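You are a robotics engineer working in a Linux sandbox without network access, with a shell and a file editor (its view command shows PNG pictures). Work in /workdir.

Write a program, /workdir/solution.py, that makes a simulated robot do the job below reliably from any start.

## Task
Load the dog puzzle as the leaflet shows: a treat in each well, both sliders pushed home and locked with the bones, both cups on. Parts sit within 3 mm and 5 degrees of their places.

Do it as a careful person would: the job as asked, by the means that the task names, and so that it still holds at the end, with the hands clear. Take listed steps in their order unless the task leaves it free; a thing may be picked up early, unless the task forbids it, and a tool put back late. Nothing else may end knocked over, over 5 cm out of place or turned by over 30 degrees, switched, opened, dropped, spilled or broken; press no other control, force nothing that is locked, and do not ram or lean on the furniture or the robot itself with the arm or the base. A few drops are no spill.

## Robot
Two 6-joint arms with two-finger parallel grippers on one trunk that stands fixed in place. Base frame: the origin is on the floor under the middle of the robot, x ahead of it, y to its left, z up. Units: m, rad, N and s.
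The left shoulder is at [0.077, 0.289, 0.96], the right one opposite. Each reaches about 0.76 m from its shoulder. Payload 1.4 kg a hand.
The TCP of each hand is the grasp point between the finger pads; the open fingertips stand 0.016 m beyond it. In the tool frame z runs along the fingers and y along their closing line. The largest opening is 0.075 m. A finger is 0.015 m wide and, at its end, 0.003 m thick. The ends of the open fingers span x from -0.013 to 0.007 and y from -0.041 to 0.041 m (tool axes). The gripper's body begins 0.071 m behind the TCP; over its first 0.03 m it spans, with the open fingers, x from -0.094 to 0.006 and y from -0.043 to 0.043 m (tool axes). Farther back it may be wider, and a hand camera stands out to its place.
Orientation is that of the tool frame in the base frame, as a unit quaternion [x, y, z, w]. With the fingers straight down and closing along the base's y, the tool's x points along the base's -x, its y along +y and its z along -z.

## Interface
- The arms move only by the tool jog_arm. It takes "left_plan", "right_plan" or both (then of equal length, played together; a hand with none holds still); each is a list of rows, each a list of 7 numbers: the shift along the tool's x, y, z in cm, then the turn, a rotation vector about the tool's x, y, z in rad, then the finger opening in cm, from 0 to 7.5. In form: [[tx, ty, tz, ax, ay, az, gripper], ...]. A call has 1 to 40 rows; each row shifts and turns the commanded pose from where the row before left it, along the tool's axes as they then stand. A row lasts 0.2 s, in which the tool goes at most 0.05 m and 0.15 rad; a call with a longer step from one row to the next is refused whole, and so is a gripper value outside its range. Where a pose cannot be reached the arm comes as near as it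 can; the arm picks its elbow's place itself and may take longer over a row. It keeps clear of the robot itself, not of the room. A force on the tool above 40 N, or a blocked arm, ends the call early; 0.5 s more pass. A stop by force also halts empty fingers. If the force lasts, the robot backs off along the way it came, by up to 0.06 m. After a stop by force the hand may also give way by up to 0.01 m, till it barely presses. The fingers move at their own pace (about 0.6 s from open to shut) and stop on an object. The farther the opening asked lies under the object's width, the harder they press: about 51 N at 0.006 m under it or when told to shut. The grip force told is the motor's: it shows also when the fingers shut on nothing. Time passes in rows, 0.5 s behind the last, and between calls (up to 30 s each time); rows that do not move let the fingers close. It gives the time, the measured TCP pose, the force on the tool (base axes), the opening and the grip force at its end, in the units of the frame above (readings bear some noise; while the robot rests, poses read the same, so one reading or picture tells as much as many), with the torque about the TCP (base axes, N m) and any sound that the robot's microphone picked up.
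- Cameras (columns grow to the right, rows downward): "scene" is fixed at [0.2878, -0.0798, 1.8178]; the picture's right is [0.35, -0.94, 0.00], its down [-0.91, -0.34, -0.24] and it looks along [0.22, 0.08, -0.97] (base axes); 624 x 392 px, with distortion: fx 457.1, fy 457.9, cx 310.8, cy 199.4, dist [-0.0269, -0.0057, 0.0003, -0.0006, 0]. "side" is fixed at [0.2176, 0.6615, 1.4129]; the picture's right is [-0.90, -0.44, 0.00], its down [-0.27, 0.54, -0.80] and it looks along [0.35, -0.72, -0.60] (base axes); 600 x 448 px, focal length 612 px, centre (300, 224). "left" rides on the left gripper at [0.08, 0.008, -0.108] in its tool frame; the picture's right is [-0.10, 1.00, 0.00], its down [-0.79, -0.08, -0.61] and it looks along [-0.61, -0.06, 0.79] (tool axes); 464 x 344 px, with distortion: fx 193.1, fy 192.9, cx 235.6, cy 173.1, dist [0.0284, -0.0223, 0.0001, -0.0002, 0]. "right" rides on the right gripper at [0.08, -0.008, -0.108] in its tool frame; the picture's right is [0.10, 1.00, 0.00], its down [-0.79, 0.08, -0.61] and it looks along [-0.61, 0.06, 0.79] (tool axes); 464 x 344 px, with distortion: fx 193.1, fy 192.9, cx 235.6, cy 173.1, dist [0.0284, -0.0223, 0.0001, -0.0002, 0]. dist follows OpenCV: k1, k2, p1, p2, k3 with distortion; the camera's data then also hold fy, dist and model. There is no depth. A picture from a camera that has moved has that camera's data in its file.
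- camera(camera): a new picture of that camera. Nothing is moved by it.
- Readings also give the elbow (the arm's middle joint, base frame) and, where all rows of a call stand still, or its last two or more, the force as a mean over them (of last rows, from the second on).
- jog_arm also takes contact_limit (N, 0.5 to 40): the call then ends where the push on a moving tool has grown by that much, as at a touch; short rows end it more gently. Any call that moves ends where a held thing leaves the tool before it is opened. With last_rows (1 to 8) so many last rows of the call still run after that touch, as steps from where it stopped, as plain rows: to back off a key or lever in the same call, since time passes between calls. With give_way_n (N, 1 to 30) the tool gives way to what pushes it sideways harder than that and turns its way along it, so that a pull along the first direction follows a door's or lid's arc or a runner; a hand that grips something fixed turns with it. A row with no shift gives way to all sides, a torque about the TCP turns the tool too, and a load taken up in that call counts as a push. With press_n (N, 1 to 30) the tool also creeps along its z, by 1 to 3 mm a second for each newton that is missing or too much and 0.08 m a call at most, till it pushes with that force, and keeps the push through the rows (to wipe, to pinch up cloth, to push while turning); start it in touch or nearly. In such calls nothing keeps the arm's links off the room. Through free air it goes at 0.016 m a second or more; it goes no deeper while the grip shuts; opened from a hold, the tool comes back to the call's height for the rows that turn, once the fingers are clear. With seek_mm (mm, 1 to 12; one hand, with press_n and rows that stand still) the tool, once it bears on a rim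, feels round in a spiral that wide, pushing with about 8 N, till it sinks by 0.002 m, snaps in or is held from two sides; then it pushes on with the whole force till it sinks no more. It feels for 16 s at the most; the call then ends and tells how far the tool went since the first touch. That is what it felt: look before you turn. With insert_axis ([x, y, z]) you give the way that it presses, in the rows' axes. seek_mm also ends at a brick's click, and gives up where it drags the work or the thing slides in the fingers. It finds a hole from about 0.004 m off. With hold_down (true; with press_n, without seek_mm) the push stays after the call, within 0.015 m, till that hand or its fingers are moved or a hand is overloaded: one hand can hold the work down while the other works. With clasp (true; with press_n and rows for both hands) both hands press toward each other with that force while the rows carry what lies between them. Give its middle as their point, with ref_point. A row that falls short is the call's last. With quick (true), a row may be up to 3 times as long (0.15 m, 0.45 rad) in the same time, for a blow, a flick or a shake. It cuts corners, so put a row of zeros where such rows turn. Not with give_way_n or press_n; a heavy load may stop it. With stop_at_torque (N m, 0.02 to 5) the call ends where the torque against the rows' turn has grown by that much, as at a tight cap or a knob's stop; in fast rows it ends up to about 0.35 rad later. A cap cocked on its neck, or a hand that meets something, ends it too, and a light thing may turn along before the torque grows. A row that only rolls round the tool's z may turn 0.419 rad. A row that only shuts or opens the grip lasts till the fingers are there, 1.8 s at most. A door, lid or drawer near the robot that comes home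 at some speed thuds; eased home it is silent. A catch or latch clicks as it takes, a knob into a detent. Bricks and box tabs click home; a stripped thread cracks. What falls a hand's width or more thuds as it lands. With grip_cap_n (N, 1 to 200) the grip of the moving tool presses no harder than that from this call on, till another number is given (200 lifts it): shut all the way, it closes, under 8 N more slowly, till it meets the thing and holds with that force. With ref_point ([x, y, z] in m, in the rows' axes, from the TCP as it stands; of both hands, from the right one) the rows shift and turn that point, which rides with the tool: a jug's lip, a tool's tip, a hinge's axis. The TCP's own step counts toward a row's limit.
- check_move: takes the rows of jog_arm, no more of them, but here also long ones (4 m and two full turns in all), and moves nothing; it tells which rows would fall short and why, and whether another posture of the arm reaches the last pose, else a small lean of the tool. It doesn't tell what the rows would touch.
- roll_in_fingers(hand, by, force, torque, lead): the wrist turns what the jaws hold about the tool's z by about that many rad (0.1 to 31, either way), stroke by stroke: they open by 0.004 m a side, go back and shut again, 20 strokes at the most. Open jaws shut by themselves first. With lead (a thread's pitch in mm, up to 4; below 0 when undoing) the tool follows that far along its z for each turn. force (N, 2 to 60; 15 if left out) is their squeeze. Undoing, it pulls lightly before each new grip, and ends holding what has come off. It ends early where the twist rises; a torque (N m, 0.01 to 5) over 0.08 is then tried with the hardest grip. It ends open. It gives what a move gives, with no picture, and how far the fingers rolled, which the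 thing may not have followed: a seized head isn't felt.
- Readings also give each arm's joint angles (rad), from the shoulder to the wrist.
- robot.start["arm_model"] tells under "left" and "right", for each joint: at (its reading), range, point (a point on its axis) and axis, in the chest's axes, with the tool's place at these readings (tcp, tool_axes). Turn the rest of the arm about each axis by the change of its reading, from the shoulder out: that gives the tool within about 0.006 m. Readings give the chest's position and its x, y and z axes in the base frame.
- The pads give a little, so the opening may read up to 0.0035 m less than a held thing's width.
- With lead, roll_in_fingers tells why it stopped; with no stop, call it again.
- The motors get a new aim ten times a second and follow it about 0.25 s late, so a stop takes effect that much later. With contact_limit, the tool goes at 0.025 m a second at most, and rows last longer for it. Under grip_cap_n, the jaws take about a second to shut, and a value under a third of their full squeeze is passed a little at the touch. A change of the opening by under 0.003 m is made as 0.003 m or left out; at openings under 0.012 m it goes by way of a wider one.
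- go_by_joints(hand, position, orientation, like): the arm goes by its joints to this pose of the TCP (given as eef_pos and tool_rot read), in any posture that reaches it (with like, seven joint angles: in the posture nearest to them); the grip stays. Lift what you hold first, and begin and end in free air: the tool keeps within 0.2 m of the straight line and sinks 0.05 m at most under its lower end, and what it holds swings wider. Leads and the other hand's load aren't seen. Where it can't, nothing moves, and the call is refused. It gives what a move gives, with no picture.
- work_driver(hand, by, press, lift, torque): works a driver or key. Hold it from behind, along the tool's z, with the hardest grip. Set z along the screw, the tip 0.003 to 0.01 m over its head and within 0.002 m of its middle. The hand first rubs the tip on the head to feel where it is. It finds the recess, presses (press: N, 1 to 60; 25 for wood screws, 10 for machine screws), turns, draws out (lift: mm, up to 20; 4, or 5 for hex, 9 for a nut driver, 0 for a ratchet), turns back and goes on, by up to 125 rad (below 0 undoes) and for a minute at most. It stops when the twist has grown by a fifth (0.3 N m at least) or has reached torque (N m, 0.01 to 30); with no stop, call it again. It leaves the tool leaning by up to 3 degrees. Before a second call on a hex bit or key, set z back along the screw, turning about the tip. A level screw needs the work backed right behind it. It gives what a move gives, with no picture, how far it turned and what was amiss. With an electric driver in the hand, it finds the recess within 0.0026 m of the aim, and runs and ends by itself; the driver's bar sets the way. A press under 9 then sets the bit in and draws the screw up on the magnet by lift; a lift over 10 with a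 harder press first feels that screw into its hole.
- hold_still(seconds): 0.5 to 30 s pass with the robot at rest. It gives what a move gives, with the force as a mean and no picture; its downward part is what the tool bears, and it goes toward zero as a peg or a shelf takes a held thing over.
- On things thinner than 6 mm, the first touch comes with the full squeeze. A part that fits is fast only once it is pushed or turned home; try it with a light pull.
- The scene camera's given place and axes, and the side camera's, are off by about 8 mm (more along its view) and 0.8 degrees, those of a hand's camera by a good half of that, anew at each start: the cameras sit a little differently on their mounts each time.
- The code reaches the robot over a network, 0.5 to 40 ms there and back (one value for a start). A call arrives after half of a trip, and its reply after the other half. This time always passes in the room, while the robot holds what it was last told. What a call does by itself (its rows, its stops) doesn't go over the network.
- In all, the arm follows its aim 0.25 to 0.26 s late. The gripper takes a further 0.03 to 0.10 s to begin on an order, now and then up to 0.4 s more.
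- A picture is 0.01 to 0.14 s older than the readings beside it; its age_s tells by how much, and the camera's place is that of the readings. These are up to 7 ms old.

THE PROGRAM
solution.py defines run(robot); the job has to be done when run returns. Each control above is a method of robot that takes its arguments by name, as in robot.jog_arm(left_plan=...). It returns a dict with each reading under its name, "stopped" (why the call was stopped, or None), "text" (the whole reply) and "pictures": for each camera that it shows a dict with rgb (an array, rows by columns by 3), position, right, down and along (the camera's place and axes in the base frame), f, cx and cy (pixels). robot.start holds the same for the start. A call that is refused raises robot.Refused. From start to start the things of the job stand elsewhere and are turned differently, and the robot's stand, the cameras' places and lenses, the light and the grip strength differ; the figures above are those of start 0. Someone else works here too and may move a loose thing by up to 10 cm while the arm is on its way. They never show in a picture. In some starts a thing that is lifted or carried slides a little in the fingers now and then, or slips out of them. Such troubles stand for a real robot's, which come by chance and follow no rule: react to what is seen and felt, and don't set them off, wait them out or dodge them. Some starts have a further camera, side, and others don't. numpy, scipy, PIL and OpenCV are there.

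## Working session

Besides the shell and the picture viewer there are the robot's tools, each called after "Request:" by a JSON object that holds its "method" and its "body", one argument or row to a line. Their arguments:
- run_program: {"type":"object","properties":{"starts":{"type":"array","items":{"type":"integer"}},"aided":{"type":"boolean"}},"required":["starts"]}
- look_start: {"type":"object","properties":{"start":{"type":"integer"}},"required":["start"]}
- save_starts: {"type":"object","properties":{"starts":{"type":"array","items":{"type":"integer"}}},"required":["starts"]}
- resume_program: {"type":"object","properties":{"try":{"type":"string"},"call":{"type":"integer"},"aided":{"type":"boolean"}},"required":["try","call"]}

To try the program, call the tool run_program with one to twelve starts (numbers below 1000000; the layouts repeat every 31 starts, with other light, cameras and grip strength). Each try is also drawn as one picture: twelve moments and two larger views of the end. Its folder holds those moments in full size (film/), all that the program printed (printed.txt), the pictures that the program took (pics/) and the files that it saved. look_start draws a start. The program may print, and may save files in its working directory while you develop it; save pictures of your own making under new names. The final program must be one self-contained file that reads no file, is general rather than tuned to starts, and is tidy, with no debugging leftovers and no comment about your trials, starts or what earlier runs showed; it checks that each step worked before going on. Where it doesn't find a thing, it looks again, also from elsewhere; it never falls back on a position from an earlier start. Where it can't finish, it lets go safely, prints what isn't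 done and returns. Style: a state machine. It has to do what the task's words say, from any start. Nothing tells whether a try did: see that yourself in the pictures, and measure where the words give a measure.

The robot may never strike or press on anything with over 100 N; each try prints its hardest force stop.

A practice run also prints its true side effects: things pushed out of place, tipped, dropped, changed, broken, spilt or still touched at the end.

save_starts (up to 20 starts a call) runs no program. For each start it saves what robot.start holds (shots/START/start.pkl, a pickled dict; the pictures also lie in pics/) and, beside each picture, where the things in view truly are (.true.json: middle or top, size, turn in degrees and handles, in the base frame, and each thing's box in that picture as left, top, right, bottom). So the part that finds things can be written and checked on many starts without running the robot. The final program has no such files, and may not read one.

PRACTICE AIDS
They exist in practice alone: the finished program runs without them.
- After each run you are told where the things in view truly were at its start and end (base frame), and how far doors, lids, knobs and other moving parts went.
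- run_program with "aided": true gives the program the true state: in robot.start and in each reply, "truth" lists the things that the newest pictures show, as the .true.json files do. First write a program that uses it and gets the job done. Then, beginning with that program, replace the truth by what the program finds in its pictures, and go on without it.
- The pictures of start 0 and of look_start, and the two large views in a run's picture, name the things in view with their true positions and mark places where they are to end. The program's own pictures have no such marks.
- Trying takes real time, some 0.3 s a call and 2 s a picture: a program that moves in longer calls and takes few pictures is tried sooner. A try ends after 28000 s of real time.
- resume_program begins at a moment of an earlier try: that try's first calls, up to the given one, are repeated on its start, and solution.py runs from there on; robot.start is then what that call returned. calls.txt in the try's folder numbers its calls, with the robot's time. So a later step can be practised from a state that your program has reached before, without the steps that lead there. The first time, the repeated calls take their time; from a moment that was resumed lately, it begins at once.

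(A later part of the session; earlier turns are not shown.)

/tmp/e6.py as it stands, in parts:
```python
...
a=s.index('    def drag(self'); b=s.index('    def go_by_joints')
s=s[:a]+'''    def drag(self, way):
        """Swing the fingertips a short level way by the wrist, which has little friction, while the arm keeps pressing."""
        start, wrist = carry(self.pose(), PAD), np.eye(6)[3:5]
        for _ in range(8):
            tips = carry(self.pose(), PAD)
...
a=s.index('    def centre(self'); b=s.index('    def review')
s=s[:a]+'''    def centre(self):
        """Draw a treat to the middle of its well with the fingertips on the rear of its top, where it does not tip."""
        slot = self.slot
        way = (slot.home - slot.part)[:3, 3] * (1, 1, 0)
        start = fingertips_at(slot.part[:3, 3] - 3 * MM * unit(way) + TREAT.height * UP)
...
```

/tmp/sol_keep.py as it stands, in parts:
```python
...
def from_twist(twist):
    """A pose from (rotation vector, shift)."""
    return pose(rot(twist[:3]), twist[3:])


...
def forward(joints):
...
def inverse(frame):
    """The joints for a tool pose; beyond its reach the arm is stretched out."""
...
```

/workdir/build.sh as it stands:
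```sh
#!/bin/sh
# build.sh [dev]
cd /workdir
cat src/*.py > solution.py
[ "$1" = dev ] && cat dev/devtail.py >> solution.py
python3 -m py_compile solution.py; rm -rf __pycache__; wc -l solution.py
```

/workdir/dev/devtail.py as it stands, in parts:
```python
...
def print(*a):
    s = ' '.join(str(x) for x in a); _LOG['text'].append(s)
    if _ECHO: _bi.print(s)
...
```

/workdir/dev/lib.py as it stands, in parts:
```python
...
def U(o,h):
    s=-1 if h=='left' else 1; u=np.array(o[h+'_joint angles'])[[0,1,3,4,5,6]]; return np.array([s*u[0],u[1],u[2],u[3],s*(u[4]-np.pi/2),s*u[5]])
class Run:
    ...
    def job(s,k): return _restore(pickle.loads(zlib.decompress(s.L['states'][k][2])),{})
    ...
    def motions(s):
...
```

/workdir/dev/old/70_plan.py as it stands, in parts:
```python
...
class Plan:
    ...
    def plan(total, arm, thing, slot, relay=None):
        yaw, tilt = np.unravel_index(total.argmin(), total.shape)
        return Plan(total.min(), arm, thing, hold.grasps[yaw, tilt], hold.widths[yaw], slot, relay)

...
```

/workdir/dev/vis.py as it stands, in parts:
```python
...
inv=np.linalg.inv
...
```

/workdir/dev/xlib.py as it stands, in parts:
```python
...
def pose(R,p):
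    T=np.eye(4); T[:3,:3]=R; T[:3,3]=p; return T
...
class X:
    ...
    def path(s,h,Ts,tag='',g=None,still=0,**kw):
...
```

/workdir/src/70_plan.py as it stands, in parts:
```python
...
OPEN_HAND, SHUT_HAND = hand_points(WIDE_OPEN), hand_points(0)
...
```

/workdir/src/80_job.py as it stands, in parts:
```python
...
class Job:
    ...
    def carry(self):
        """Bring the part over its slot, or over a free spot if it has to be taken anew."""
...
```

View /workdir/runs/025_start138/film.png

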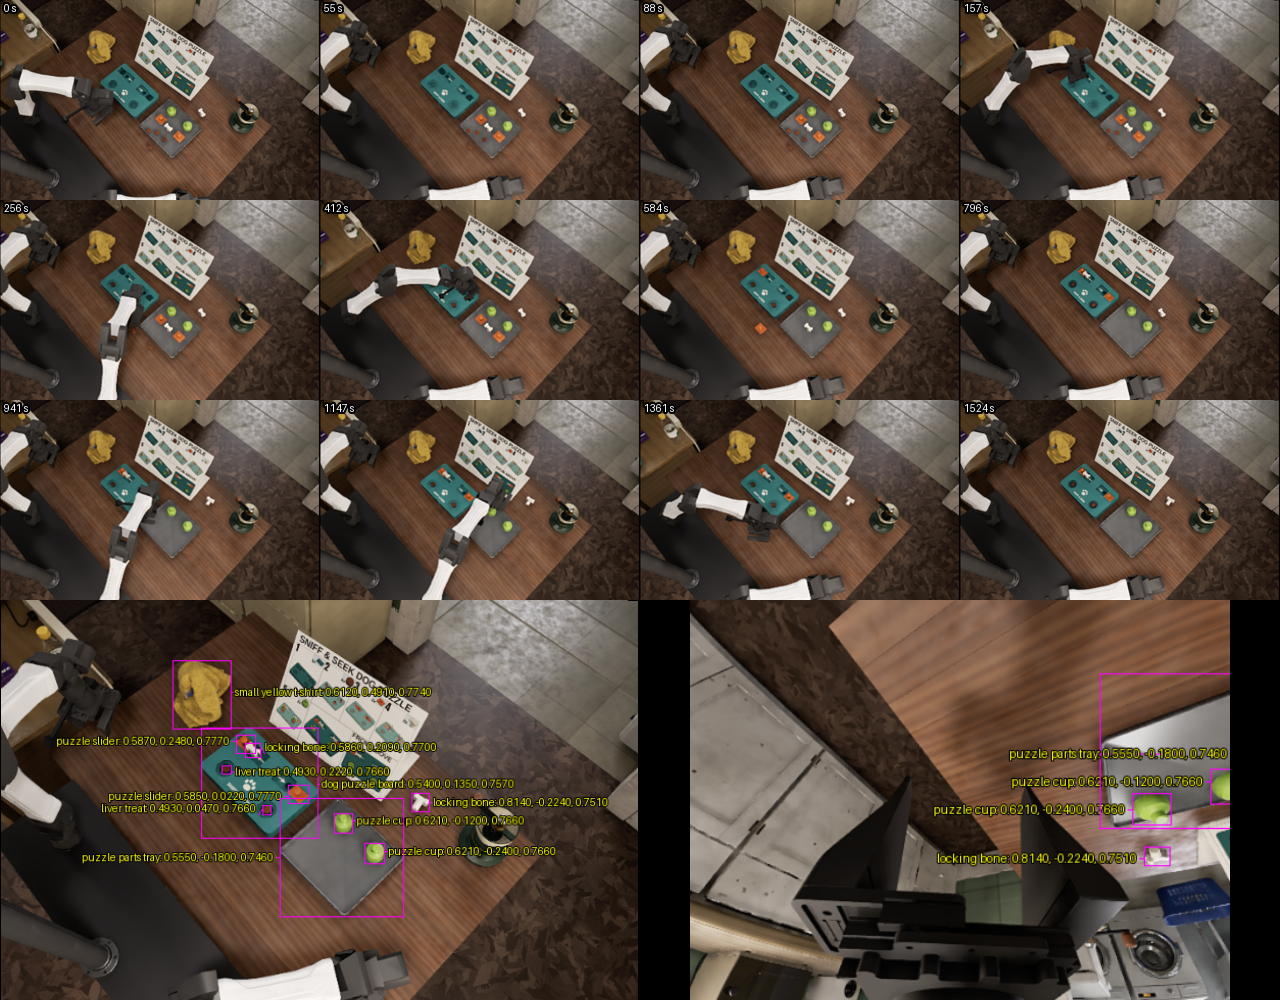

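```bash
cd /workdir/dev; cat lib.py | head -70; python3 - <<'E'
from lib import *
np.set_printoptions(precision=3, suppress=True)
R=Run('025_start138'); j=R.job(117); a=j.arms[1]
n,k,o=R.calls[371]; F=forward(a.aim)
for row in k['right_plan']:
    F=F@from_twist(np.r_[row[3:6],np.array(row[:3])/100]); q=inverse(F); T=a.pose(joints=q); P=carry(T,OPEN_HAND)
    near=np.hypot(P[:,0]-.726,P[:,1]+.245)<.04
    print((T[:3,3]*1000).round(),q,'low',round(P[:,2].min()*1000),'over bone',round(P[near,2].min()*1000) if near.any() else None)
print(o['clock'],len(k['right_plan']))
E
```

```text
import glob,pickle,sys,os,time
for _f in sorted(glob.glob('/workdir/src/*.py')): exec(compile(open(_f).read(),_f,'exec'))
np.set_printoptions(linewidth=200,suppress=True,precision=2)
from vis import mont,pics
def shot(i): return pickle.load(open(f'/workdir/shots/{i}/start.pkl','rb'))
def draw(pic,sets,c=None,r=50,s=360):
    if c is None: c=sets[0].mean(0)
    c=np.array(c,float); k=s/(2*r)
    im=cv2.warpAffine(np.asarray(pic.data['rgb']),np.array([[k,0,s/2-k*c[0]],[0,k,s/2-k*c[1]]]),(s,s),flags=cv2.INTER_CUBIC)
    for uv,col in zip(sets,[(255,0,255),(0,0,255),(255,255,0),(255,0,0)]):
        for u in (uv-c)*k+s/2: cv2.circle(im,tuple(np.clip(u*16,-1e5,1e5).astype(int)),14,col,-1,cv2.LINE_AA,4)
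    return im
import zlib
_t=open('/workdir/dev/devtail.py').read()
exec(_t[_t.index('def _restore'):_t.index('def _wrap_state')])
def U(o,h):
    s=-1 if h=='left' else 1; u=np.array(o[h+'_joint angles'])[[0,1,3,4,5,6]]; return np.array([s*u[0],u[1],u[2],u[3],s*(u[4]-np.pi/2),s*u[5]])
class Run:
    def __init__(s,name):
        s.dir=sorted(glob.glob(f'/workdir/runs/{name}*'))[0]; s.L=pickle.load(open(s.dir+'/log.pkl','rb')); s.calls=s.L['calls']; s.fits=s.L['fits']
        idx=[i for i,c in enumerate(s.calls) if c[0]=='camera']
        files=[f for f in sorted(glob.glob(s.dir+'/pics/*.png'),key=lambda f:int(os.path.basename(f).split('_')[0])) if not os.path.basename(f).startswith('000')]
        s.files=dict(zip(idx,files[-len(idx):])); s.idx=idx
    def cam(s,i): return s.calls[i][1]['camera']
    def data(s,i):
        p=dict(s.calls[i][2]['pictures'][s.cam(i)]); p['rgb']=cv2.imread(s.files[i])[...,::-1].copy(); return p
    def job(s,k): return _restore(pickle.loads(zlib.decompress(s.L['states'][k][2])),{})
    def job_after(s,i): return s.job(next((k for k,x in enumerate(s.L['states']) if x[0]>i),len(s.L['states'])-1))
    def reply(s,i): return next(c[2] for c in s.calls[i::-1] if c[0]!='camera')
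    def pic(s,i):
        p=Picture(s.data(i)); j=s.job_after(i); c=s.cam(i)
        if c in('left','right'):
            a=j.arms[c=='right']; a.joints=U(s.reply(i),c); p.camera=a.pose()@a.lens(); p.lens=a.lens()
            F=[f for f in s.fits if f[0]==i and f[1]!='fingers' and f[1]!='board']
            if F: p.camera=F[-1][6]
            p.blockers=[planes_of(x)@a.lens() for x in hand_pieces(s.reply(i)[c+'_opening'])]
        elif j.scene_camera is not None and c=='scene': p.camera=j.scene_camera
        return p
    def show(s,i,kinds=None,c=None,r=None,size=464,last=False):
        p=s.pic(i); K={k.name:k for k in KINDS}; sets=[]
        F=[f for f in s.fits if f[0]==i and f[1] in K and (kinds is None or f[1] in kinds)]
        if last: F=F[-1:]
        for f in F:
            k=K[f[1]]; pts=np.vstack([k.rims[::2,:3],silhouette(p,f[3],k.pieces)[0][::3]]); sets.append((p.project(carry(f[3],pts)),f))
        if r: im=draw(p,[np.vstack([x for x,f in sets])] if sets else [],c if c is not None else sets[-1][0].mean(0) if sets else (235,190),r,size)
        else:
            im=p.data['rgb'].copy()
            for uv,f in sets:
                for u in uv: cv2.circle(im,tuple(np.clip(u*16,-1e5,1e5).astype(int)),8,(255,0,255),-1,cv2.LINE_AA,4)
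                cv2.putText(im,f'{f[1][0]}{f[5]:.2f}',tuple(np.clip(uv.max(0),0,999).astype(int)),0,.35,(255,255,0))
        cv2.putText(im,f'{i}'+(f' {sets[-1][1][4]} {sets[-1][1][5]:.2f}' if r and sets else ''),(3,14),0,.5,(255,255,255),1,cv2.LINE_AA); return im
    def motions(s):
        out=[]; aim={}; base={h:shift(.06,y,.96) for h,y in(('left',.3),('right',-.3))}; q={}
        rd=U
        for i,(n,k,o) in enumerate(s.calls):
            if n=='go_by_joints':
                h=k['hand']; aim[h]=pose(Rotation.from_quat(k['orientation']).as_matrix(),k['position']); q[h]=rd(o,h)
            if n=='jog_arm':
                h='left' if 'left_plan' in k else 'right'
                if h not in aim: continue
                A=[inverse(inv(base[h])@aim[h])]
                for r in k[h+'_plan']: aim[h]=aim[h]@from_twist(np.r_[r[3:6],np.array(r[:3])/100]); A.append(inverse(inv(base[h])@aim[h]))
                out.append((i,h,np.array(A),q[h],rd(o,h),o)); q[h]=rd(o,h)
                if o['stopped'] or 'press_n' in k: del aim[h]
        return out
def setpic(d):
    p=Picture({**d['data'],'rgb':cv2.imread(d['file'])[...,::-1].copy()}); p.camera=d['camera']; p.blockers=d['blockers']; return p
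KN={k.name:k for k in KINDS}
def tpose(t): return flat(*t['centre'][:2],t['foot_top_z'][0],t['yaw']*DEG)
[ 621. -138.  878.] [0.286 0.921 0.96  0.636 0.029 0.049] low 862 over bone None
[ 618. -139.  886.] [0.286 0.886 1.    0.619 0.029 0.049] low 870 over bone None
[ 613. -140.  886.] [0.286 0.858 1.049 0.598 0.029 0.049] low 870 over bone None
[ 606. -142.  886.] [0.286 0.825 1.109 0.573 0.029 0.049] low 870 over bone None
[ 597. -145.  886.] [0.286 0.778 1.191 0.537 0.029 0.049] low 870 over bone None
[ 577. -151.  886.] [0.286 0.69  1.345 0.471 0.029 0.049] low 870 over bone None
[ 561. -157.  882.] [0.283 0.621 1.481 0.396 0.025 0.045] low 865 over bone None
[ 569. -178.  871.] [0.237 0.616 1.555 0.284 0.012 0.028] low 855 over bone None
[ 575. -199.  860.] [ 0.194  0.611  1.636  0.161 -0.001  0.009] low 844 over bone None
[ 579. -220.  849.] [ 0.15   0.606  1.719  0.035 -0.014 -0.01 ] low 834 over bone None
[ 580. -242.  840.] [ 0.105  0.6    1.802 -0.091 -0.027 -0.03 ] low 826 over bone None
[ 584. -259.  831.] [ 0.071  0.623  1.828 -0.165 -0.037 -0.045] low 817 over bone None
[ 611. -257.  829.] [ 0.071  0.713  1.668 -0.088 -0.037 -0.045] low 814 over bone None
[ 637. -255.  830.] [ 0.071  0.798  1.508 -0.013 -0.037 -0.045] low 815 over bone None
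[ 660. -253.  830.] [ 0.071  0.882  1.348  0.061 -0.037 -0.045] low 815 over bone None
[ 677. -247.  830.] [ 0.079  0.95   1.22   0.12  -0.037 -0.045] low 815 over bone None
[ 685. -244.  829.] [ 0.082  0.987  1.149  0.153 -0.037 -0.045] low 815 over bone 946
[ 691. -244.  829.] [ 0.082  1.015  1.096  0.178 -0.037 -0.045] low 814 over bone 821
[ 696. -244.  829.] [ 0.082  1.039  1.051  0.199 -0.034 -0.045] low 814 over bone 814
[ 700. -244.  828.] [ 0.082  1.061  1.01   0.218 -0.028 -0.045] low 814 over bone 814
[ 704. -244.  828.] [ 0.082  1.082  0.97   0.237 -0.027 -0.042] low 813 over bone 813
[ 708. -244.  828.] [ 0.082  1.103  0.93   0.255 -0.027 -0.038] low 813 over bone 813
[ 710. -244.  827.] [ 0.082  1.117  0.903  0.268 -0.027 -0.038] low 813 over bone 813
[ 711. -243.  827.] [ 0.082  1.125  0.888  0.275 -0.027 -0.038] low 813 over bone 813
[ 712. -243.  827.] [ 0.082  1.13   0.88   0.279 -0.027 -0.038] low 812 over bone 812
[ 713. -243.  827.] [ 0.082  1.132  0.875  0.281 -0.027 -0.038] low 812 over bone 812
[ 713. -243.  827.] [ 0.082  1.134  0.872  0.282 -0.027 -0.038] low 812 over bone 812
[ 713. -243.  827.] [ 0.082  1.134  0.871  0.283 -0.027 -0.038] low 812 over bone 812
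[ 713. -243.  827.] [ 0.082  1.135  0.87   0.283 -0.027 -0.038] low 812 over bone 812
829.6 29
```

```bash
cd /workdir/dev; cat > e1.py <<'E'
from lib import *
np.set_printoptions(precision=3, suppress=True)
R=Run(sys.argv[1]); k0=int(sys.argv[2]); k1=int(sys.argv[3]); S=R.L['states']; j=R.job(k0); a=j.arms[1]; F=forward(a.aim); print('read',a.joints,'aim',a.aim)
for i in range(S[k0][0],S[k1][0]):
    n,k,o=R.calls[i]
    if n=='jog_arm':
        Q=[]
        for row in k['right_plan']:
            F=F@from_twist(np.r_[row[3:6],np.array(row[:3])/100]); Q.append(inverse(F))
        Q=np.array(Q); print(i,'rows',len(Q),'elbow',Q[:,2]); print('   aim ',Q[-1])
    if n!='camera': print('   read',U(o,'right'),n,o['clock'],o['right_force'],o['right_moment'],o['stopped'] and o['stopped'][:30])
    if n=='go_by_joints': F=inv(a.base)@pose(Rotation.from_quat(k['orientation']).as_matrix(),k['position'])
E
python3 e1.py 025_start144 133 138; python3 e1.py 025_start144 164 169
```

```text
read [0.344 1.084 0.885 0.637 0.148 0.365] aim [0.344 1.072 0.912 0.622 0.146 0.364]
401 rows 12 elbow [0.905 0.875 0.838 0.798 0.758 0.718 0.678 0.656 0.644 0.637 0.633 0.631]
   aim  [0.343 1.081 0.631 0.896 0.146 0.365]
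   read [0.34  1.089 0.67  0.908 0.146 0.365] jog_arm 845.3 [-19.4, -6.8, -5.0] [0.02, -0.02, 0.01] None
403 rows 8 elbow [0.628 0.624 0.603 0.581 0.568 0.561 0.557 0.555]
   aim  [0.343 1.112 0.555 1.001 0.146 0.365]
   read [0.346 1.124 0.689 0.974 0.145 0.365] jog_arm 846.8 [4.9, 1.9, -0.4] [0.0, 0.11, 0.02] stopped in row 3 (right hand):
404 rows 8 elbow [0.555 0.551 0.541 0.532 0.525 0.522 0.52  0.519]
   aim  [0.343 1.039 0.519 1.067 0.153 0.365]
   read [0.346 1.03  0.67  1.012 0.153 0.365] jog_arm 848.9 [4.5, 1.4, 0.5] [0.01, 0.05, 0.01] None
   read [0.346 1.025 0.682 1.007 0.152 0.365] go_by_joints 849.6 [-5.0, -2.2, -2.8] [0.0, -0.07, -0.01] None
407 rows 38 elbow [0.693 0.733 0.773 0.813 0.853 0.893 0.933 0.974 1.017 1.069 1.134 1.236 1.396 1.556 1.688 1.693 1.698 1.703 1.709 1.714 1.72  1.725 1.73  1.736 1.741 1.747 1.752 1.757 1.763 1.768 1.773 1.777 1.779
 1.78  1.781 1.781 1.781 1.781]
   aim  [ 0.837  0.411  1.781  0.477 -0.221 -0.679]
   read [ 0.831  0.419  1.782  0.476 -0.218 -0.674] jog_arm 858.0 [0.4, 0.1, -0.4] [-0.02, 0.02, -0.03] None
read [0.157 1.168 0.88  0.171 0.007 0.031] aim [0.157 1.171 0.879 0.17  0.009 0.031]
490 rows 13 elbow [0.873 0.863 0.836 0.801 0.761 0.721 0.681 0.641 0.619 0.606 0.599 0.596 0.594]
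   aim  [0.154 1.127 0.594 0.503 0.005 0.027]
   read [0.157 1.105 0.719 0.482 0.007 0.03 ] jog_arm 1017.8 [-25.2, -4.4, -5.0] [-0.02, -0.05, -0.01] None
492 rows 9 elbow [0.61  0.646 0.682 0.673 0.651 0.639 0.632 0.628 0.626]
   aim  [0.154 1.074 0.626 0.579 0.005 0.027]
   read [0.155 1.147 0.717 0.527 0.005 0.031] jog_arm 1019.3 [8.6, 1.2, 0.3] [-0.02, 0.08, 0.0] stopped in row 2 (right hand):
493 rows 10 elbow [0.625 0.62  0.609 0.594 0.572 0.556 0.546 0.54  0.537 0.535]
   aim  [0.151 0.993 0.535 0.694 0.004 0.028]
   read [0.152 1.005 0.702 0.59  0.003 0.03 ] jog_arm 1021.8 [3.7, 1.9, -0.1] [-0.01, 0.01, -0.01] None
   read [0.154 1.004 0.703 0.595 0.003 0.03 ] go_by_joints 1022.6 [0.6, 0.4, 0.2] [0.0, 0.03, 0.05] None
496 rows 35 elbow [0.723 0.763 0.803 0.843 0.883 0.923 0.963 1.006 1.054 1.114 1.207 1.362 1.522 1.682 1.842 2.002 2.162 2.215 2.225 2.236 2.247 2.258 2.269 2.28  2.291 2.302 2.313 2.323 2.331 2.335 2.337 2.339 2.339
 2.34  2.34 ]
   aim  [ 0.823  0.052  2.34  -0.165 -0.018 -0.005]
   read [ 0.824  0.061  2.335 -0.155 -0.016 -0.002] jog_arm 1030.8 [1.1, 0.7, -0.7] [-0.01, 0.03, 0.02] None
```

```bash
cd /workdir/dev; cat > e2.py <<'E'
from lib import *
np.set_printoptions(precision=3, suppress=True)
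rows=[]
for d in sorted(sum((glob.glob('/workdir/runs/'+p+'*') for p in sys.argv[1:]),[])):
    try: R=Run(os.path.basename(d))
    except Exception as e: continue
    M=R.motions(); out=[]
    for i,h,A,q0,q1,o in M:
        if A[-1][2]<0.76 and len(A)>2: rows.append((A[-1][2],q1[2],A[0][2],norm(o[h+'_force']),h=='left')); out.append(f'{h[0]}{A[0][2]:.2f}>{A[-1][2]:.2f}:{q1[2]:.2f} F{norm(o[h+"_force"]):.0f}')
    if out: print(os.path.basename(d),' | '.join(out[:9]))
E
python3 e2.py 019 020 024 025; python3 - <<'E'
import pickle
s=pickle.load(open('/workdir/shots/0/start.pkl','rb')); print(s['arm_model']['right']['range'])
E
```

```text
019_start0 r1.91>0.70:0.70 F3 | r0.70>0.70:0.70 F3 | r0.70>0.69:0.68 F2 | r0.80>0.75:0.75 F3 | r0.75>0.75:0.75 F1 | l1.91>0.56:0.55 F1 | l1.03>0.66:0.64 F9 | l0.81>0.70:0.70 F3 | l1.13>0.65:0.67 F2
019_start14 r1.91>0.58:0.58 F3 | r0.58>0.56:0.56 F8 | r0.94>0.75:0.76 F2 | l1.91>0.74:0.74 F2 | r0.94>0.75:0.75 F2 | r1.91>0.70:0.69 F4 | l1.60>0.66:0.68 F2 | l0.66>0.76:0.78 F7 | l0.76>0.75:0.77 F1
019_start2 r1.91>0.70:0.70 F8 | r0.70>0.68:0.68 F2 | r0.79>0.57:0.57 F3 | l0.88>0.67:0.68 F1 | l0.67>0.65:0.67 F10 | l0.90>0.70:0.73 F2 | r1.00>0.75:0.79 F2 | r0.75>0.76:0.78 F1
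019_start20 r1.91>0.75:0.75 F2 | r0.75>0.75:0.74 F8 | r0.75>0.56:0.55 F6 | r0.56>0.66:0.64 F1 | r0.66>0.61:0.62 F4 | l1.38>0.72:0.70 F1 | l0.84>0.70:0.69 F7 | l1.46>0.67:0.67 F3 | l0.79>0.67:0.67 F1
019_start22 r1.91>0.65:0.69 F5 | r0.65>0.59:0.63 F3 | r0.77>0.72:0.73 F3 | r1.70>0.67:0.70 F3 | l1.07>0.62:0.60 F3 | l0.79>0.63:0.64 F1 | r1.58>0.75:0.73 F2 | r1.52>0.68:0.69 F3 | r0.82>0.65:0.67 F3
019_start26 r1.91>0.60:0.59 F3 | r0.60>0.59:0.58 F3 | r0.84>0.61:0.62 F3 | l1.91>0.73:0.71 F2 | r1.25>0.64:0.64 F4 | r0.87>0.72:0.73 F7 | r0.72>0.74:0.73 F4 | r0.74>0.61:0.60 F2 | r1.43>0.54:0.55 F2
019_start28 r1.91>0.73:0.72 F6 | r0.73>0.72:0.72 F3 | r0.83>0.56:0.53 F2 | l0.99>0.62:0.64 F3 | l0.62>0.76:0.78 F1 | l0.76>0.56:0.59 F1
019_start29 r1.91>0.61:0.60 F6 | r0.61>0.55:0.57 F1 | r0.90>0.65:0.65 F2 | l1.69>0.74:0.73 F7 | r0.98>0.70:0.70 F2 | r0.83>0.75:0.77 F0
019_start30 r0.79>0.54:0.56 F3 | l1.91>0.67:0.68 F2 | r1.73>0.74:0.73 F3
020_start0 r1.91>0.70:0.71 F3 | r0.70>0.70:0.71 F2 | r0.70>0.70:0.70 F2 | r0.80>0.74:0.73 F5 | r0.74>0.76:0.75 F1 | l1.91>0.56:0.58 F2 | l0.85>0.76:0.76 F1 | l0.76>0.65:0.65 F6 | l0.87>0.68:0.63 F4
020_start20 r1.91>0.75:0.75 F8 | r0.75>0.75:0.75 F3 | r0.85>0.71:0.68 F8 | r0.71>0.66:0.65 F3 | r0.66>0.62:0.62 F4 | l0.86>0.62:0.56 F7 | l0.95>0.73:0.66 F10 | l0.73>0.67:0.59 F2 | r0.81>0.60:0.71 F32
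020_start26 r1.91>0.60:0.61 F5 | r0.60>0.59:0.59 F3 | r0.84>0.61:0.63 F2 | l1.91>0.73:0.72 F7 | l0.96>0.71:0.72 F3 | l0.71>0.67:0.68 F3 | l0.67>0.54:0.54 F3 | l0.78>0.74:0.75 F1 | l0.74>0.74:0.76 F1
020_start43 r0.92>0.70:0.70 F2 | r0.92>0.71:0.73 F4 | r0.71>0.70:0.71 F7 | r0.79>0.74:0.74 F1
020_start45 r1.91>0.68:0.68 F4 | r0.68>0.67:0.68 F2 | r0.94>0.74:0.74 F9 | l1.91>0.67:0.67 F2 | r0.93>0.73:0.72 F4 | l2.10>0.66:0.65 F1 | l0.83>0.65:0.63 F1 | l0.65>0.61:0.60 F2 | l0.61>0.64:0.63 F4
020_start48 r0.83>0.62:0.62 F2 | r0.93>0.72:0.73 F2 | r0.78>0.65:0.66 F1 | r0.65>0.64:0.66 F1 | r0.97>0.69:0.70 F2 | r0.69>0.67:0.69 F2
020_start49 r1.90>0.65:0.67 F3 | r0.65>0.55:0.56 F1 | r0.96>0.76:0.75 F2 | l1.30>0.73:0.73 F3 | l0.83>0.65:0.65 F1 | r0.90>0.69:0.68 F1 | r0.69>0.65:0.63 F2 | r0.87>0.61:0.57 F7
020_start50 r1.91>0.63:0.63 F7 | r0.63>0.61:0.62 F2 | r0.61>0.72:0.73 F1 | r0.80>0.74:0.74 F1
020_start51 r1.91>0.71:0.70 F2 | r0.71>0.71:0.70 F2 | r0.84>0.69:0.68 F3 | r0.69>0.65:0.66 F1 | r0.65>0.62:0.61 F5 | l0.96>0.75:0.71 F2
020_start53 r1.91>0.68:0.67 F8 | r0.68>0.58:0.56 F2 | r0.93>0.76:0.75 F2 | r1.51>0.71:0.70 F3 | r0.90>0.72:0.70 F1 | r0.72>0.72:0.70 F2 | r0.87>0.70:0.68 F10 | r0.70>0.72:0.69 F2 | r0.72>0.74:0.71 F1
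020_start57 r1.91>0.74:0.75 F3 | r0.84>0.61:0.64 F2 | l1.91>0.65:0.66 F1 | r0.84>0.73:0.70 F1 | r0.73>0.69:0.67 F2 | r0.77>0.72:0.70 F2
020_start62 r1.91>0.65:0.63 F1 | r0.65>0.64:0.63 F2 | r0.64>0.68:0.68 F5 | r0.79>0.74:0.74 F1 | r0.74>0.76:0.74 F3 | l1.91>0.76:0.77 F0 | l0.76>0.75:0.75 F2 | l0.80>0.64:0.62 F2 | r1.90>0.65:0.67 F4
024_start124 r1.91>0.62:0.60 F9 | r0.62>0.61:0.59 F7 | r0.61>0.71:0.70 F2 | r0.80>0.75:0.76 F3 | r0.75>0.76:0.74 F2 | l0.94>0.64:0.63 F5 | r1.90>0.71:0.71 F2 | r0.79>0.63:0.63 F2
024_start125 r1.91>0.61:0.61 F9 | r0.61>0.55:0.54 F1 | r0.94>0.75:0.75 F2 | r0.85>0.67:0.68 F1 | r0.67>0.65:0.67 F1
024_start126 r0.77>0.55:0.53 F2 | l0.91>0.72:0.72 F2 | l0.92>0.72:0.70 F1 | r1.00>0.73:0.73 F1 | r0.73>0.71:0.73 F2
024_start127 r1.91>0.66:0.67 F8 | r0.66>0.65:0.67 F2
024_start128 r1.91>0.66:0.65 F3 | r0.66>0.63:0.62 F3 | r0.93>0.74:0.75 F1 | l0.78>0.65:0.65 F6 | r0.94>0.72:0.72 F1 | r0.72>0.70:0.70 F2
024_start129 r1.90>0.66:0.68 F1 | r0.66>0.65:0.64 F3 | r0.65>0.76:0.76 F2 | l1.06>0.76:0.74 F3 | l0.90>0.74:0.71 F1
024_start130 r1.91>0.68:0.68 F3 | r0.68>0.66:0.66 F2 | r0.90>0.71:0.72 F2 | r1.14>0.76:0.78 F2 | r0.90>0.75:0.76 F1
024_start131 r1.90>0.72:0.72 F2 | r0.72>0.72:0.70 F3 | r0.86>0.63:0.61 F2 | r0.90>0.75:0.74 F9 | r0.75>0.72:0.71 F1
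024_start132 r1.91>0.74:0.74 F2 | r0.74>0.74:0.74 F3 | r0.88>0.67:0.66 F1 | r1.70>0.73:0.76 F2
024_start133 r0.82>0.69:0.68 F2 | r0.69>0.76:0.75 F4 | r0.76>0.69:0.69 F1 | l1.90>0.68:0.69 F3 | r0.93>0.72:0.71 F1
024_start134 r1.91>0.65:0.67 F4 | r0.65>0.59:0.59 F3 | r0.59>0.75:0.75 F2 | l1.30>0.76:0.75 F3 | r0.86>0.70:0.70 F4 | r0.70>0.69:0.69 F2
024_start135 l0.87>0.75:0.73 F1 | l1.57>0.72:0.72 F6 | l0.78>0.76:0.77 F3 | r0.91>0.62:0.63 F1 | r0.62>0.59:0.59 F10
025_start136 r1.91>0.66:0.68 F1 | r0.66>0.66:0.66 F8 | r0.92>0.71:0.71 F2 | r0.91>0.72:0.74 F1 | r0.72>0.71:0.73 F5
025_start137 r0.82>0.55:0.55 F8
025_start138 r1.91>0.75:0.76 F3 | r0.94>0.74:0.74 F1 | l1.91>0.64:0.63 F5 | r0.93>0.74:0.71 F2 | r0.77>0.72:0.71 F1 | r1.75>0.75:0.72 F3 | r1.76>0.75:0.71 F3
025_start139 r1.91>0.76:0.77 F3
025_start140 r1.91>0.61:0.61 F4 | r0.61>0.55:0.54 F2 | r0.89>0.65:0.67 F0 | r0.89>0.74:0.73 F1 | r0.88>0.71:0.71 F4 | r0.71>0.68:0.70 F1
025_start141 r1.91>0.66:0.66 F6 | r0.66>0.62:0.62 F3 | r0.84>0.62:0.63 F3 | r0.98>0.70:0.69 F2
025_start142 r1.91>0.70:0.72 F3 | r0.70>0.68:0.69 F2 | r0.68>0.73:0.73 F1 | r0.73>0.76:0.77 F8 | l0.84>0.69:0.69 F3 | r0.89>0.71:0.73 F3 | r0.71>0.69:0.71 F6 | r0.89>0.67:0.69 F1
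025_start143 r1.91>0.60:0.58 F7 | r0.60>0.56:0.57 F3 | r0.56>0.73:0.75 F1 | r0.80>0.73:0.74 F8 | l1.65>0.73:0.69 F2 | l0.87>0.72:0.72 F2 | l0.72>0.69:0.71 F9 | l0.69>0.75:0.72 F1 | r0.97>0.74:0.77 F2
025_start144 r1.91>0.62:0.63 F8 | r0.62>0.59:0.58 F4 | r0.76>0.64:0.66 F5 | r0.64>0.60:0.60 F4 | r0.60>0.59:0.59 F2 | r0.91>0.63:0.67 F21 | r0.63>0.56:0.69 F5 | r0.94>0.71:0.74 F8 | r0.88>0.59:0.72 F26
025_start145 r1.91>0.74:0.74 F3 | r0.74>0.73:0.73 F5
[[-2.58309, 3.01942], [-1.53589, 2.05949], [0.0, 0.0], [0.03491, 3.05433], [-1.53589, 1.53589], [0.03491, 3.10669], [-2.05949, 2.05949]]
```

```bash
cd /workdir/dev; python3 - <<'E'
from lib import *
R=Run('025_start138'); rows=R.calls[371][1]['right_plan']
open('/workdir/solution.py','w').write(f'''
ROWS={rows!r}
def run(robot):
    last=None
    for k in range(0,len(ROWS),2):
        o=robot.jog_arm(right_plan=ROWS[k:k+2])
        b=[(t['centre'],t['tilt']) for t in o.get('truth') or [] if 'bone' in t['name'] and t['centre'][0]>.63]
        print(k,o['right_eef_pos'],b if b!=last else '')
        last=b
''')
E
```

```text
(no output)
```

Request:
{"method": "resume_program", "body": {
  "try": "025_start138",
  "call": 371,
  "aided": true
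}}

```text
start 138: the program ran to its end; ended at 836 s after 15 calls; force stops 0; side effects: none; picture: runs/026_start138/film.png
truly, at the start (base frame, m): dog puzzle board middle [0.54, 0.135, 0.757], turned -90.0 degrees; liver treat middle [0.456, -0.115, 0.75], turned 76.0 degrees; liver treat middle [0.481, -0.154, 0.75], turned -90.0 degrees; liver treat middle [0.481, -0.206, 0.75], turned -90.0 degrees; liver treat middle [0.398, -0.185, 0.746], turned -49.0 degrees; puzzle slider middle [0.549, -0.112, 0.757], turned -90.0 degrees; puzzle cup middle [0.621, -0.12, 0.766], turned -90.0 degrees; locking bone middle [0.537, -0.18, 0.765], turned -90.0 degrees; puzzle slider middle [0.549, -0.248, 0.757], turned -90.0 degrees; puzzle cup middle [0.621, -0.24, 0.766], turned -90.0 degrees; locking bone middle [0.726, -0.245, 0.761], turned 75.0 degrees; puzzle parts tray middle [0.555, -0.18, 0.746], turned -90.0 degrees
truly, at the end (base frame, m): dog puzzle board middle [0.54, 0.135, 0.757], turned -90.0 degrees; liver treat middle [0.585, 0.247, 0.755], turned 146.0 degrees; liver treat middle [0.493, 0.047, 0.766], turned -71.0 degrees; liver treat middle [0.493, 0.222, 0.766], turned -40.0 degrees; liver treat middle [0.585, 0.024, 0.755], turned 1.0 degrees; puzzle slider middle [0.585, 0.022, 0.777], turned -90.0 degrees; puzzle cup middle [0.621, -0.12, 0.766], turned -90.0 degrees; locking bone middle [0.586, 0.209, 0.77], turned 91.0 degrees; puzzle slider middle [0.587, 0.248, 0.777], turned 90.0 degrees; puzzle cup middle [0.621, -0.24, 0.766], turned -90.0 degrees; locking bone middle [0.814, -0.224, 0.751], turned 100.0 degrees; puzzle parts tray middle [0.555, -0.18, 0.746], turned -90.0 degrees; mill crank middle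 [0.855, -0.385, 0.907], turned -90.0 degrees; mill hopper middle [0.855, -0.425, 0.85], turned -90.0 degrees; knurled setting ring middle [0.855, -0.425, 0.884], turned -90.0 degrees; spice mill body middle [0.854, -0.425, 0.826], turned -90.0 degrees
0 [0.6211, -0.139, 0.8843] [([0.726, -0.245, 0.761], 0)]
2 [0.6103, -0.1427, 0.885] 
4 [0.5807, -0.151, 0.885] 
6 [0.5738, -0.179, 0.8685] 
8 [0.5824, -0.2191, 0.849] 
10 [0.591, -0.2579, 0.8406] 
12 [0.6421, -0.2567, 0.838] 
14 [0.6826, -0.2512, 0.8379] [([0.812, -0.221, 0.757], 72)]
16 [0.697, -0.2477, 0.8372] [([0.814, -0.224, 0.751], 87)]
18 [0.7062, -0.2468, 0.8371] 
20 [0.7148, -0.2474, 0.8387] 
22 [0.7177, -0.2454, 0.8357] 
24 [0.7182, -0.2457, 0.8364] 
26 [0.7196, -0.2458, 0.8361] 
28 [0.7196, -0.2458, 0.8362]
```

```bash
cd /workdir; ./build.sh dev; cd dev; cat > g2.py <<'E'
from lib import *
np.set_printoptions(precision=0, suppress=True)
for d in sorted(sum((glob.glob('/workdir/runs/'+p+'*') for p in sys.argv[1:]),[])):
    if not os.path.exists(d+'/log.txt'): continue
    R=Run(os.path.basename(d)); S=R.L['states']; T=R.L['text']
    for k in range(len(S)-1):
        if S[k+1][1]=='recover':
            j=R.job(k); a=next(i for i,t in enumerate(T) if t.startswith(f'[{k}] ')); b=next(i for i,t in enumerate(T) if t.startswith(f'[{k+1}] '))
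            print('==',os.path.basename(d),k,S[k][1],T[b-1][:90])
            for t in T[max(a+1,b-4):b-1]: print('    ',t.strip()[:150])
            if S[k][1]=='grasp':
                p=j.plan.thing.pose[:3,3]; last=None
                for i in range(S[k-1][0]-1,S[k+1][0]):
                    C=[t for t in R.calls[i][2].get('truth') or [] if j.plan.thing.kind.name in t['name']]
                    if C:
                        t=min(C,key=lambda t:norm(np.array(t['centre'])-p))
                        if t['centre']!=last: print('       true',i,t['centre'],t['tilt'],'(grasp from',S[k][0],')')
                        last=t['centre']
E
python3 g2.py 024 025
```

```text
2324 solution.py
== 024_start125 32 grasp grasp ended early: the treat is not between the fingers
     move r to [ 414.9 -143.3  761.9] err [-0.8  0.4  0.8] 0.37deg F [0.3, -0.7, -0.2] op 34.5
     pic 97 no board
     track treat [ 417.4 -143.3] NO 0 m0.00 n12 [0. 0. 0.] tilt 0.0
       true 91 [0.411, -0.147, 0.75] 0 (grasp from 95 )
       true 96 [0.448, -0.186, 0.75] 0 (grasp from 95 )
== 024_start126 66 grasp grasp ended early: the slider is not between the fingers
     move l to [317.8   3.5 769.3] err [-0.6 -0.   0.5] 0.15deg F [-0.4, 0.9, 0.7] op 33.0
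     pic 199 no board
     track slider [319.    0.1] NO 0 m0.00 n12 [0. 0. 0.] tilt 0.0
       true 193 [0.321, 0.002, 0.753] 0 (grasp from 197 )
       true 198 [0.265, 0.051, 0.753] 0 (grasp from 197 )
== 024_start131 5 grasp grasp ended early: the treat is not between the fingers
     move l to [430.9 -47.4 762.5] err [-0.2 -1.   1.6] 0.10deg F [1.2, -0.2, 0.8] op 33.7
     pic 40 no board
     track treat [434.  -51.1] NO 3 m0.00 n12 [0. 0. 0.] tilt 0.0
       true 34 [0.431, -0.052, 0.75] 0 (grasp from 38 )
       true 39 [0.452, -0.03, 0.75] 0 (grasp from 38 )
== 024_start131 114 grasp grasp ended early: the bone is not between the fingers
     move r to [ 636.9 -130.7  786.6] err [-0.4  0.2  0.5] 0.11deg F [-2.4, -1.5, 0.9] op 60.1
     pic 357 no board
     track bone [ 643.7 -127.5] NO 114 m0.30 n12 [0. 0. 0.] tilt 0.0
       true 347 [0.638, -0.127, 0.761] 0 (grasp from 352 )
== 024_start132 8 insert insert ended early: stopped in row 8 (left hand): the held thing left the tool; the comman
     pic 53 board 327 0.85 jump 0.23deg 0.9mm
     held 40 m0.63 n1 [-0.  -0.  -0.  -0.   0.2 -0. ] off [-0.3  0.5  0.1 -1.8 -0.  -0.4]
     !! stopped stopped in row 8 (left hand): the held thing left the tool; the commanded pose is now the measured one
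== 025_start136 126 grasp grasp ended early: the cup is not between the fingers
     move r to [ 637.2 -164.7  789. ] err [0.4 0.2 2.9] 0.37deg F [-0.5, 0.0, 0.5] op 34.8
     pic 393 no board
     track cup [ 644.6 -163.4] NO 93 m0.23 n12 [0. 0. 0.] tilt 0.0
       true 387 [0.647, -0.153, 0.762] 0 (grasp from 391 )
== 025_start138 111 grasp grasp ended early: the place is out of reach
     move r to [ 716.4 -247.7  785.4] err [-0.6 -1.2 -2.2] 0.39deg F [-1.3, -0.5, 0.2] op 60.8
     pic 358 no board
     track bone [ 725. -250.] ok 114 m0.51 n10 [-3.3  0.9 -2.3] tilt 5.1
       true 342 [0.726, -0.245, 0.761] 0 (grasp from 347 )
== 025_start139 128 insert insert ended early: the slot is not under the cup
     move l to [538.8 149.6 830.4] err [-1.5  0.6  0.7] 0.63deg F [-1.4, 0.9, -0.8] op 20.8
     pic 434 no board (104 0.50)
     held 152 m0.73 n1 [ 0.  -0.1  0.   0.2 -0.1 -0.3] off [ 6.  -0.4  0.2  0.5  0.6 15.2]
== 025_start141 14 grasp grasp ended early: the treat is not between the fingers
     move l to [418.4  -6.7 762.3] err [-1.6  0.6  0.1] 0.19deg F [-0.9, 2.3, -0.8] op 32.9
     pic 65 board 145 0.87 jump 0.08deg 0.4mm
     track treat [422.   -6.1] NO 0 m0.00 n12 [0. 0. 0.] tilt 0.0
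       true 59 [0.431, -0.004, 0.75] 0 (grasp from 62 )
       true 64 [0.448, -0.047, 0.75] 0 (grasp from 62 )
== 025_start142 21 grasp grasp ended early: the treat is not between the fingers
     move l to [329.3 -79.8 757.9] err [-1.4  1.1 -0.4] 0.36deg F [1.1, -0.9, 0.7] op 32.9
     pic 75 no board
     track treat [331.7 -79.3] NO 47 m0.09 n12 [0. 0. 0.] tilt 0.0
       true 69 [0.336, -0.083, 0.746] 0 (grasp from 72 )
       true 74 [0.32, -0.024, 0.746] 0 (grasp from 72 )
== 025_start143 110 insert insert ended early: something is under the hand
     move l to [530.8 101.  817.6] err [ 2.1 -1.1  6.1] 0.51deg F [4.9, -2.6, 0.1] op 43.2
== 025_start144 5 grasp grasp ended early: the treat is not between the fingers
     move l to [263.8   6.3 758.9] err [ 0.1 -0.8  0.9] 0.14deg F [0.6, 0.2, 1.5] op 34.5
     pic 40 no board
     track treat [264.8   5.4] NO 39 m0.14 n12 [0. 0. 0.] tilt 0.0
       true 35 [0.481, -0.052, 0.75] 0 (grasp from 38 )
== 025_start144 134 carry carry ended early: stopped in row 3 (right hand): the force on the tool passed its limit a
     !! stopped stopped in row 3 (right hand): the force on the tool passed its limit at 40 N (the readings are from after the stop); the commanded pose is
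== 025_start144 165 carry carry ended early: stopped in row 2 (right hand): the force on the tool passed its limit a
     !! stopped stopped in row 2 (right hand): the force on the tool passed its limit at 40 N (the readings are from after the stop); the commanded pose is
```

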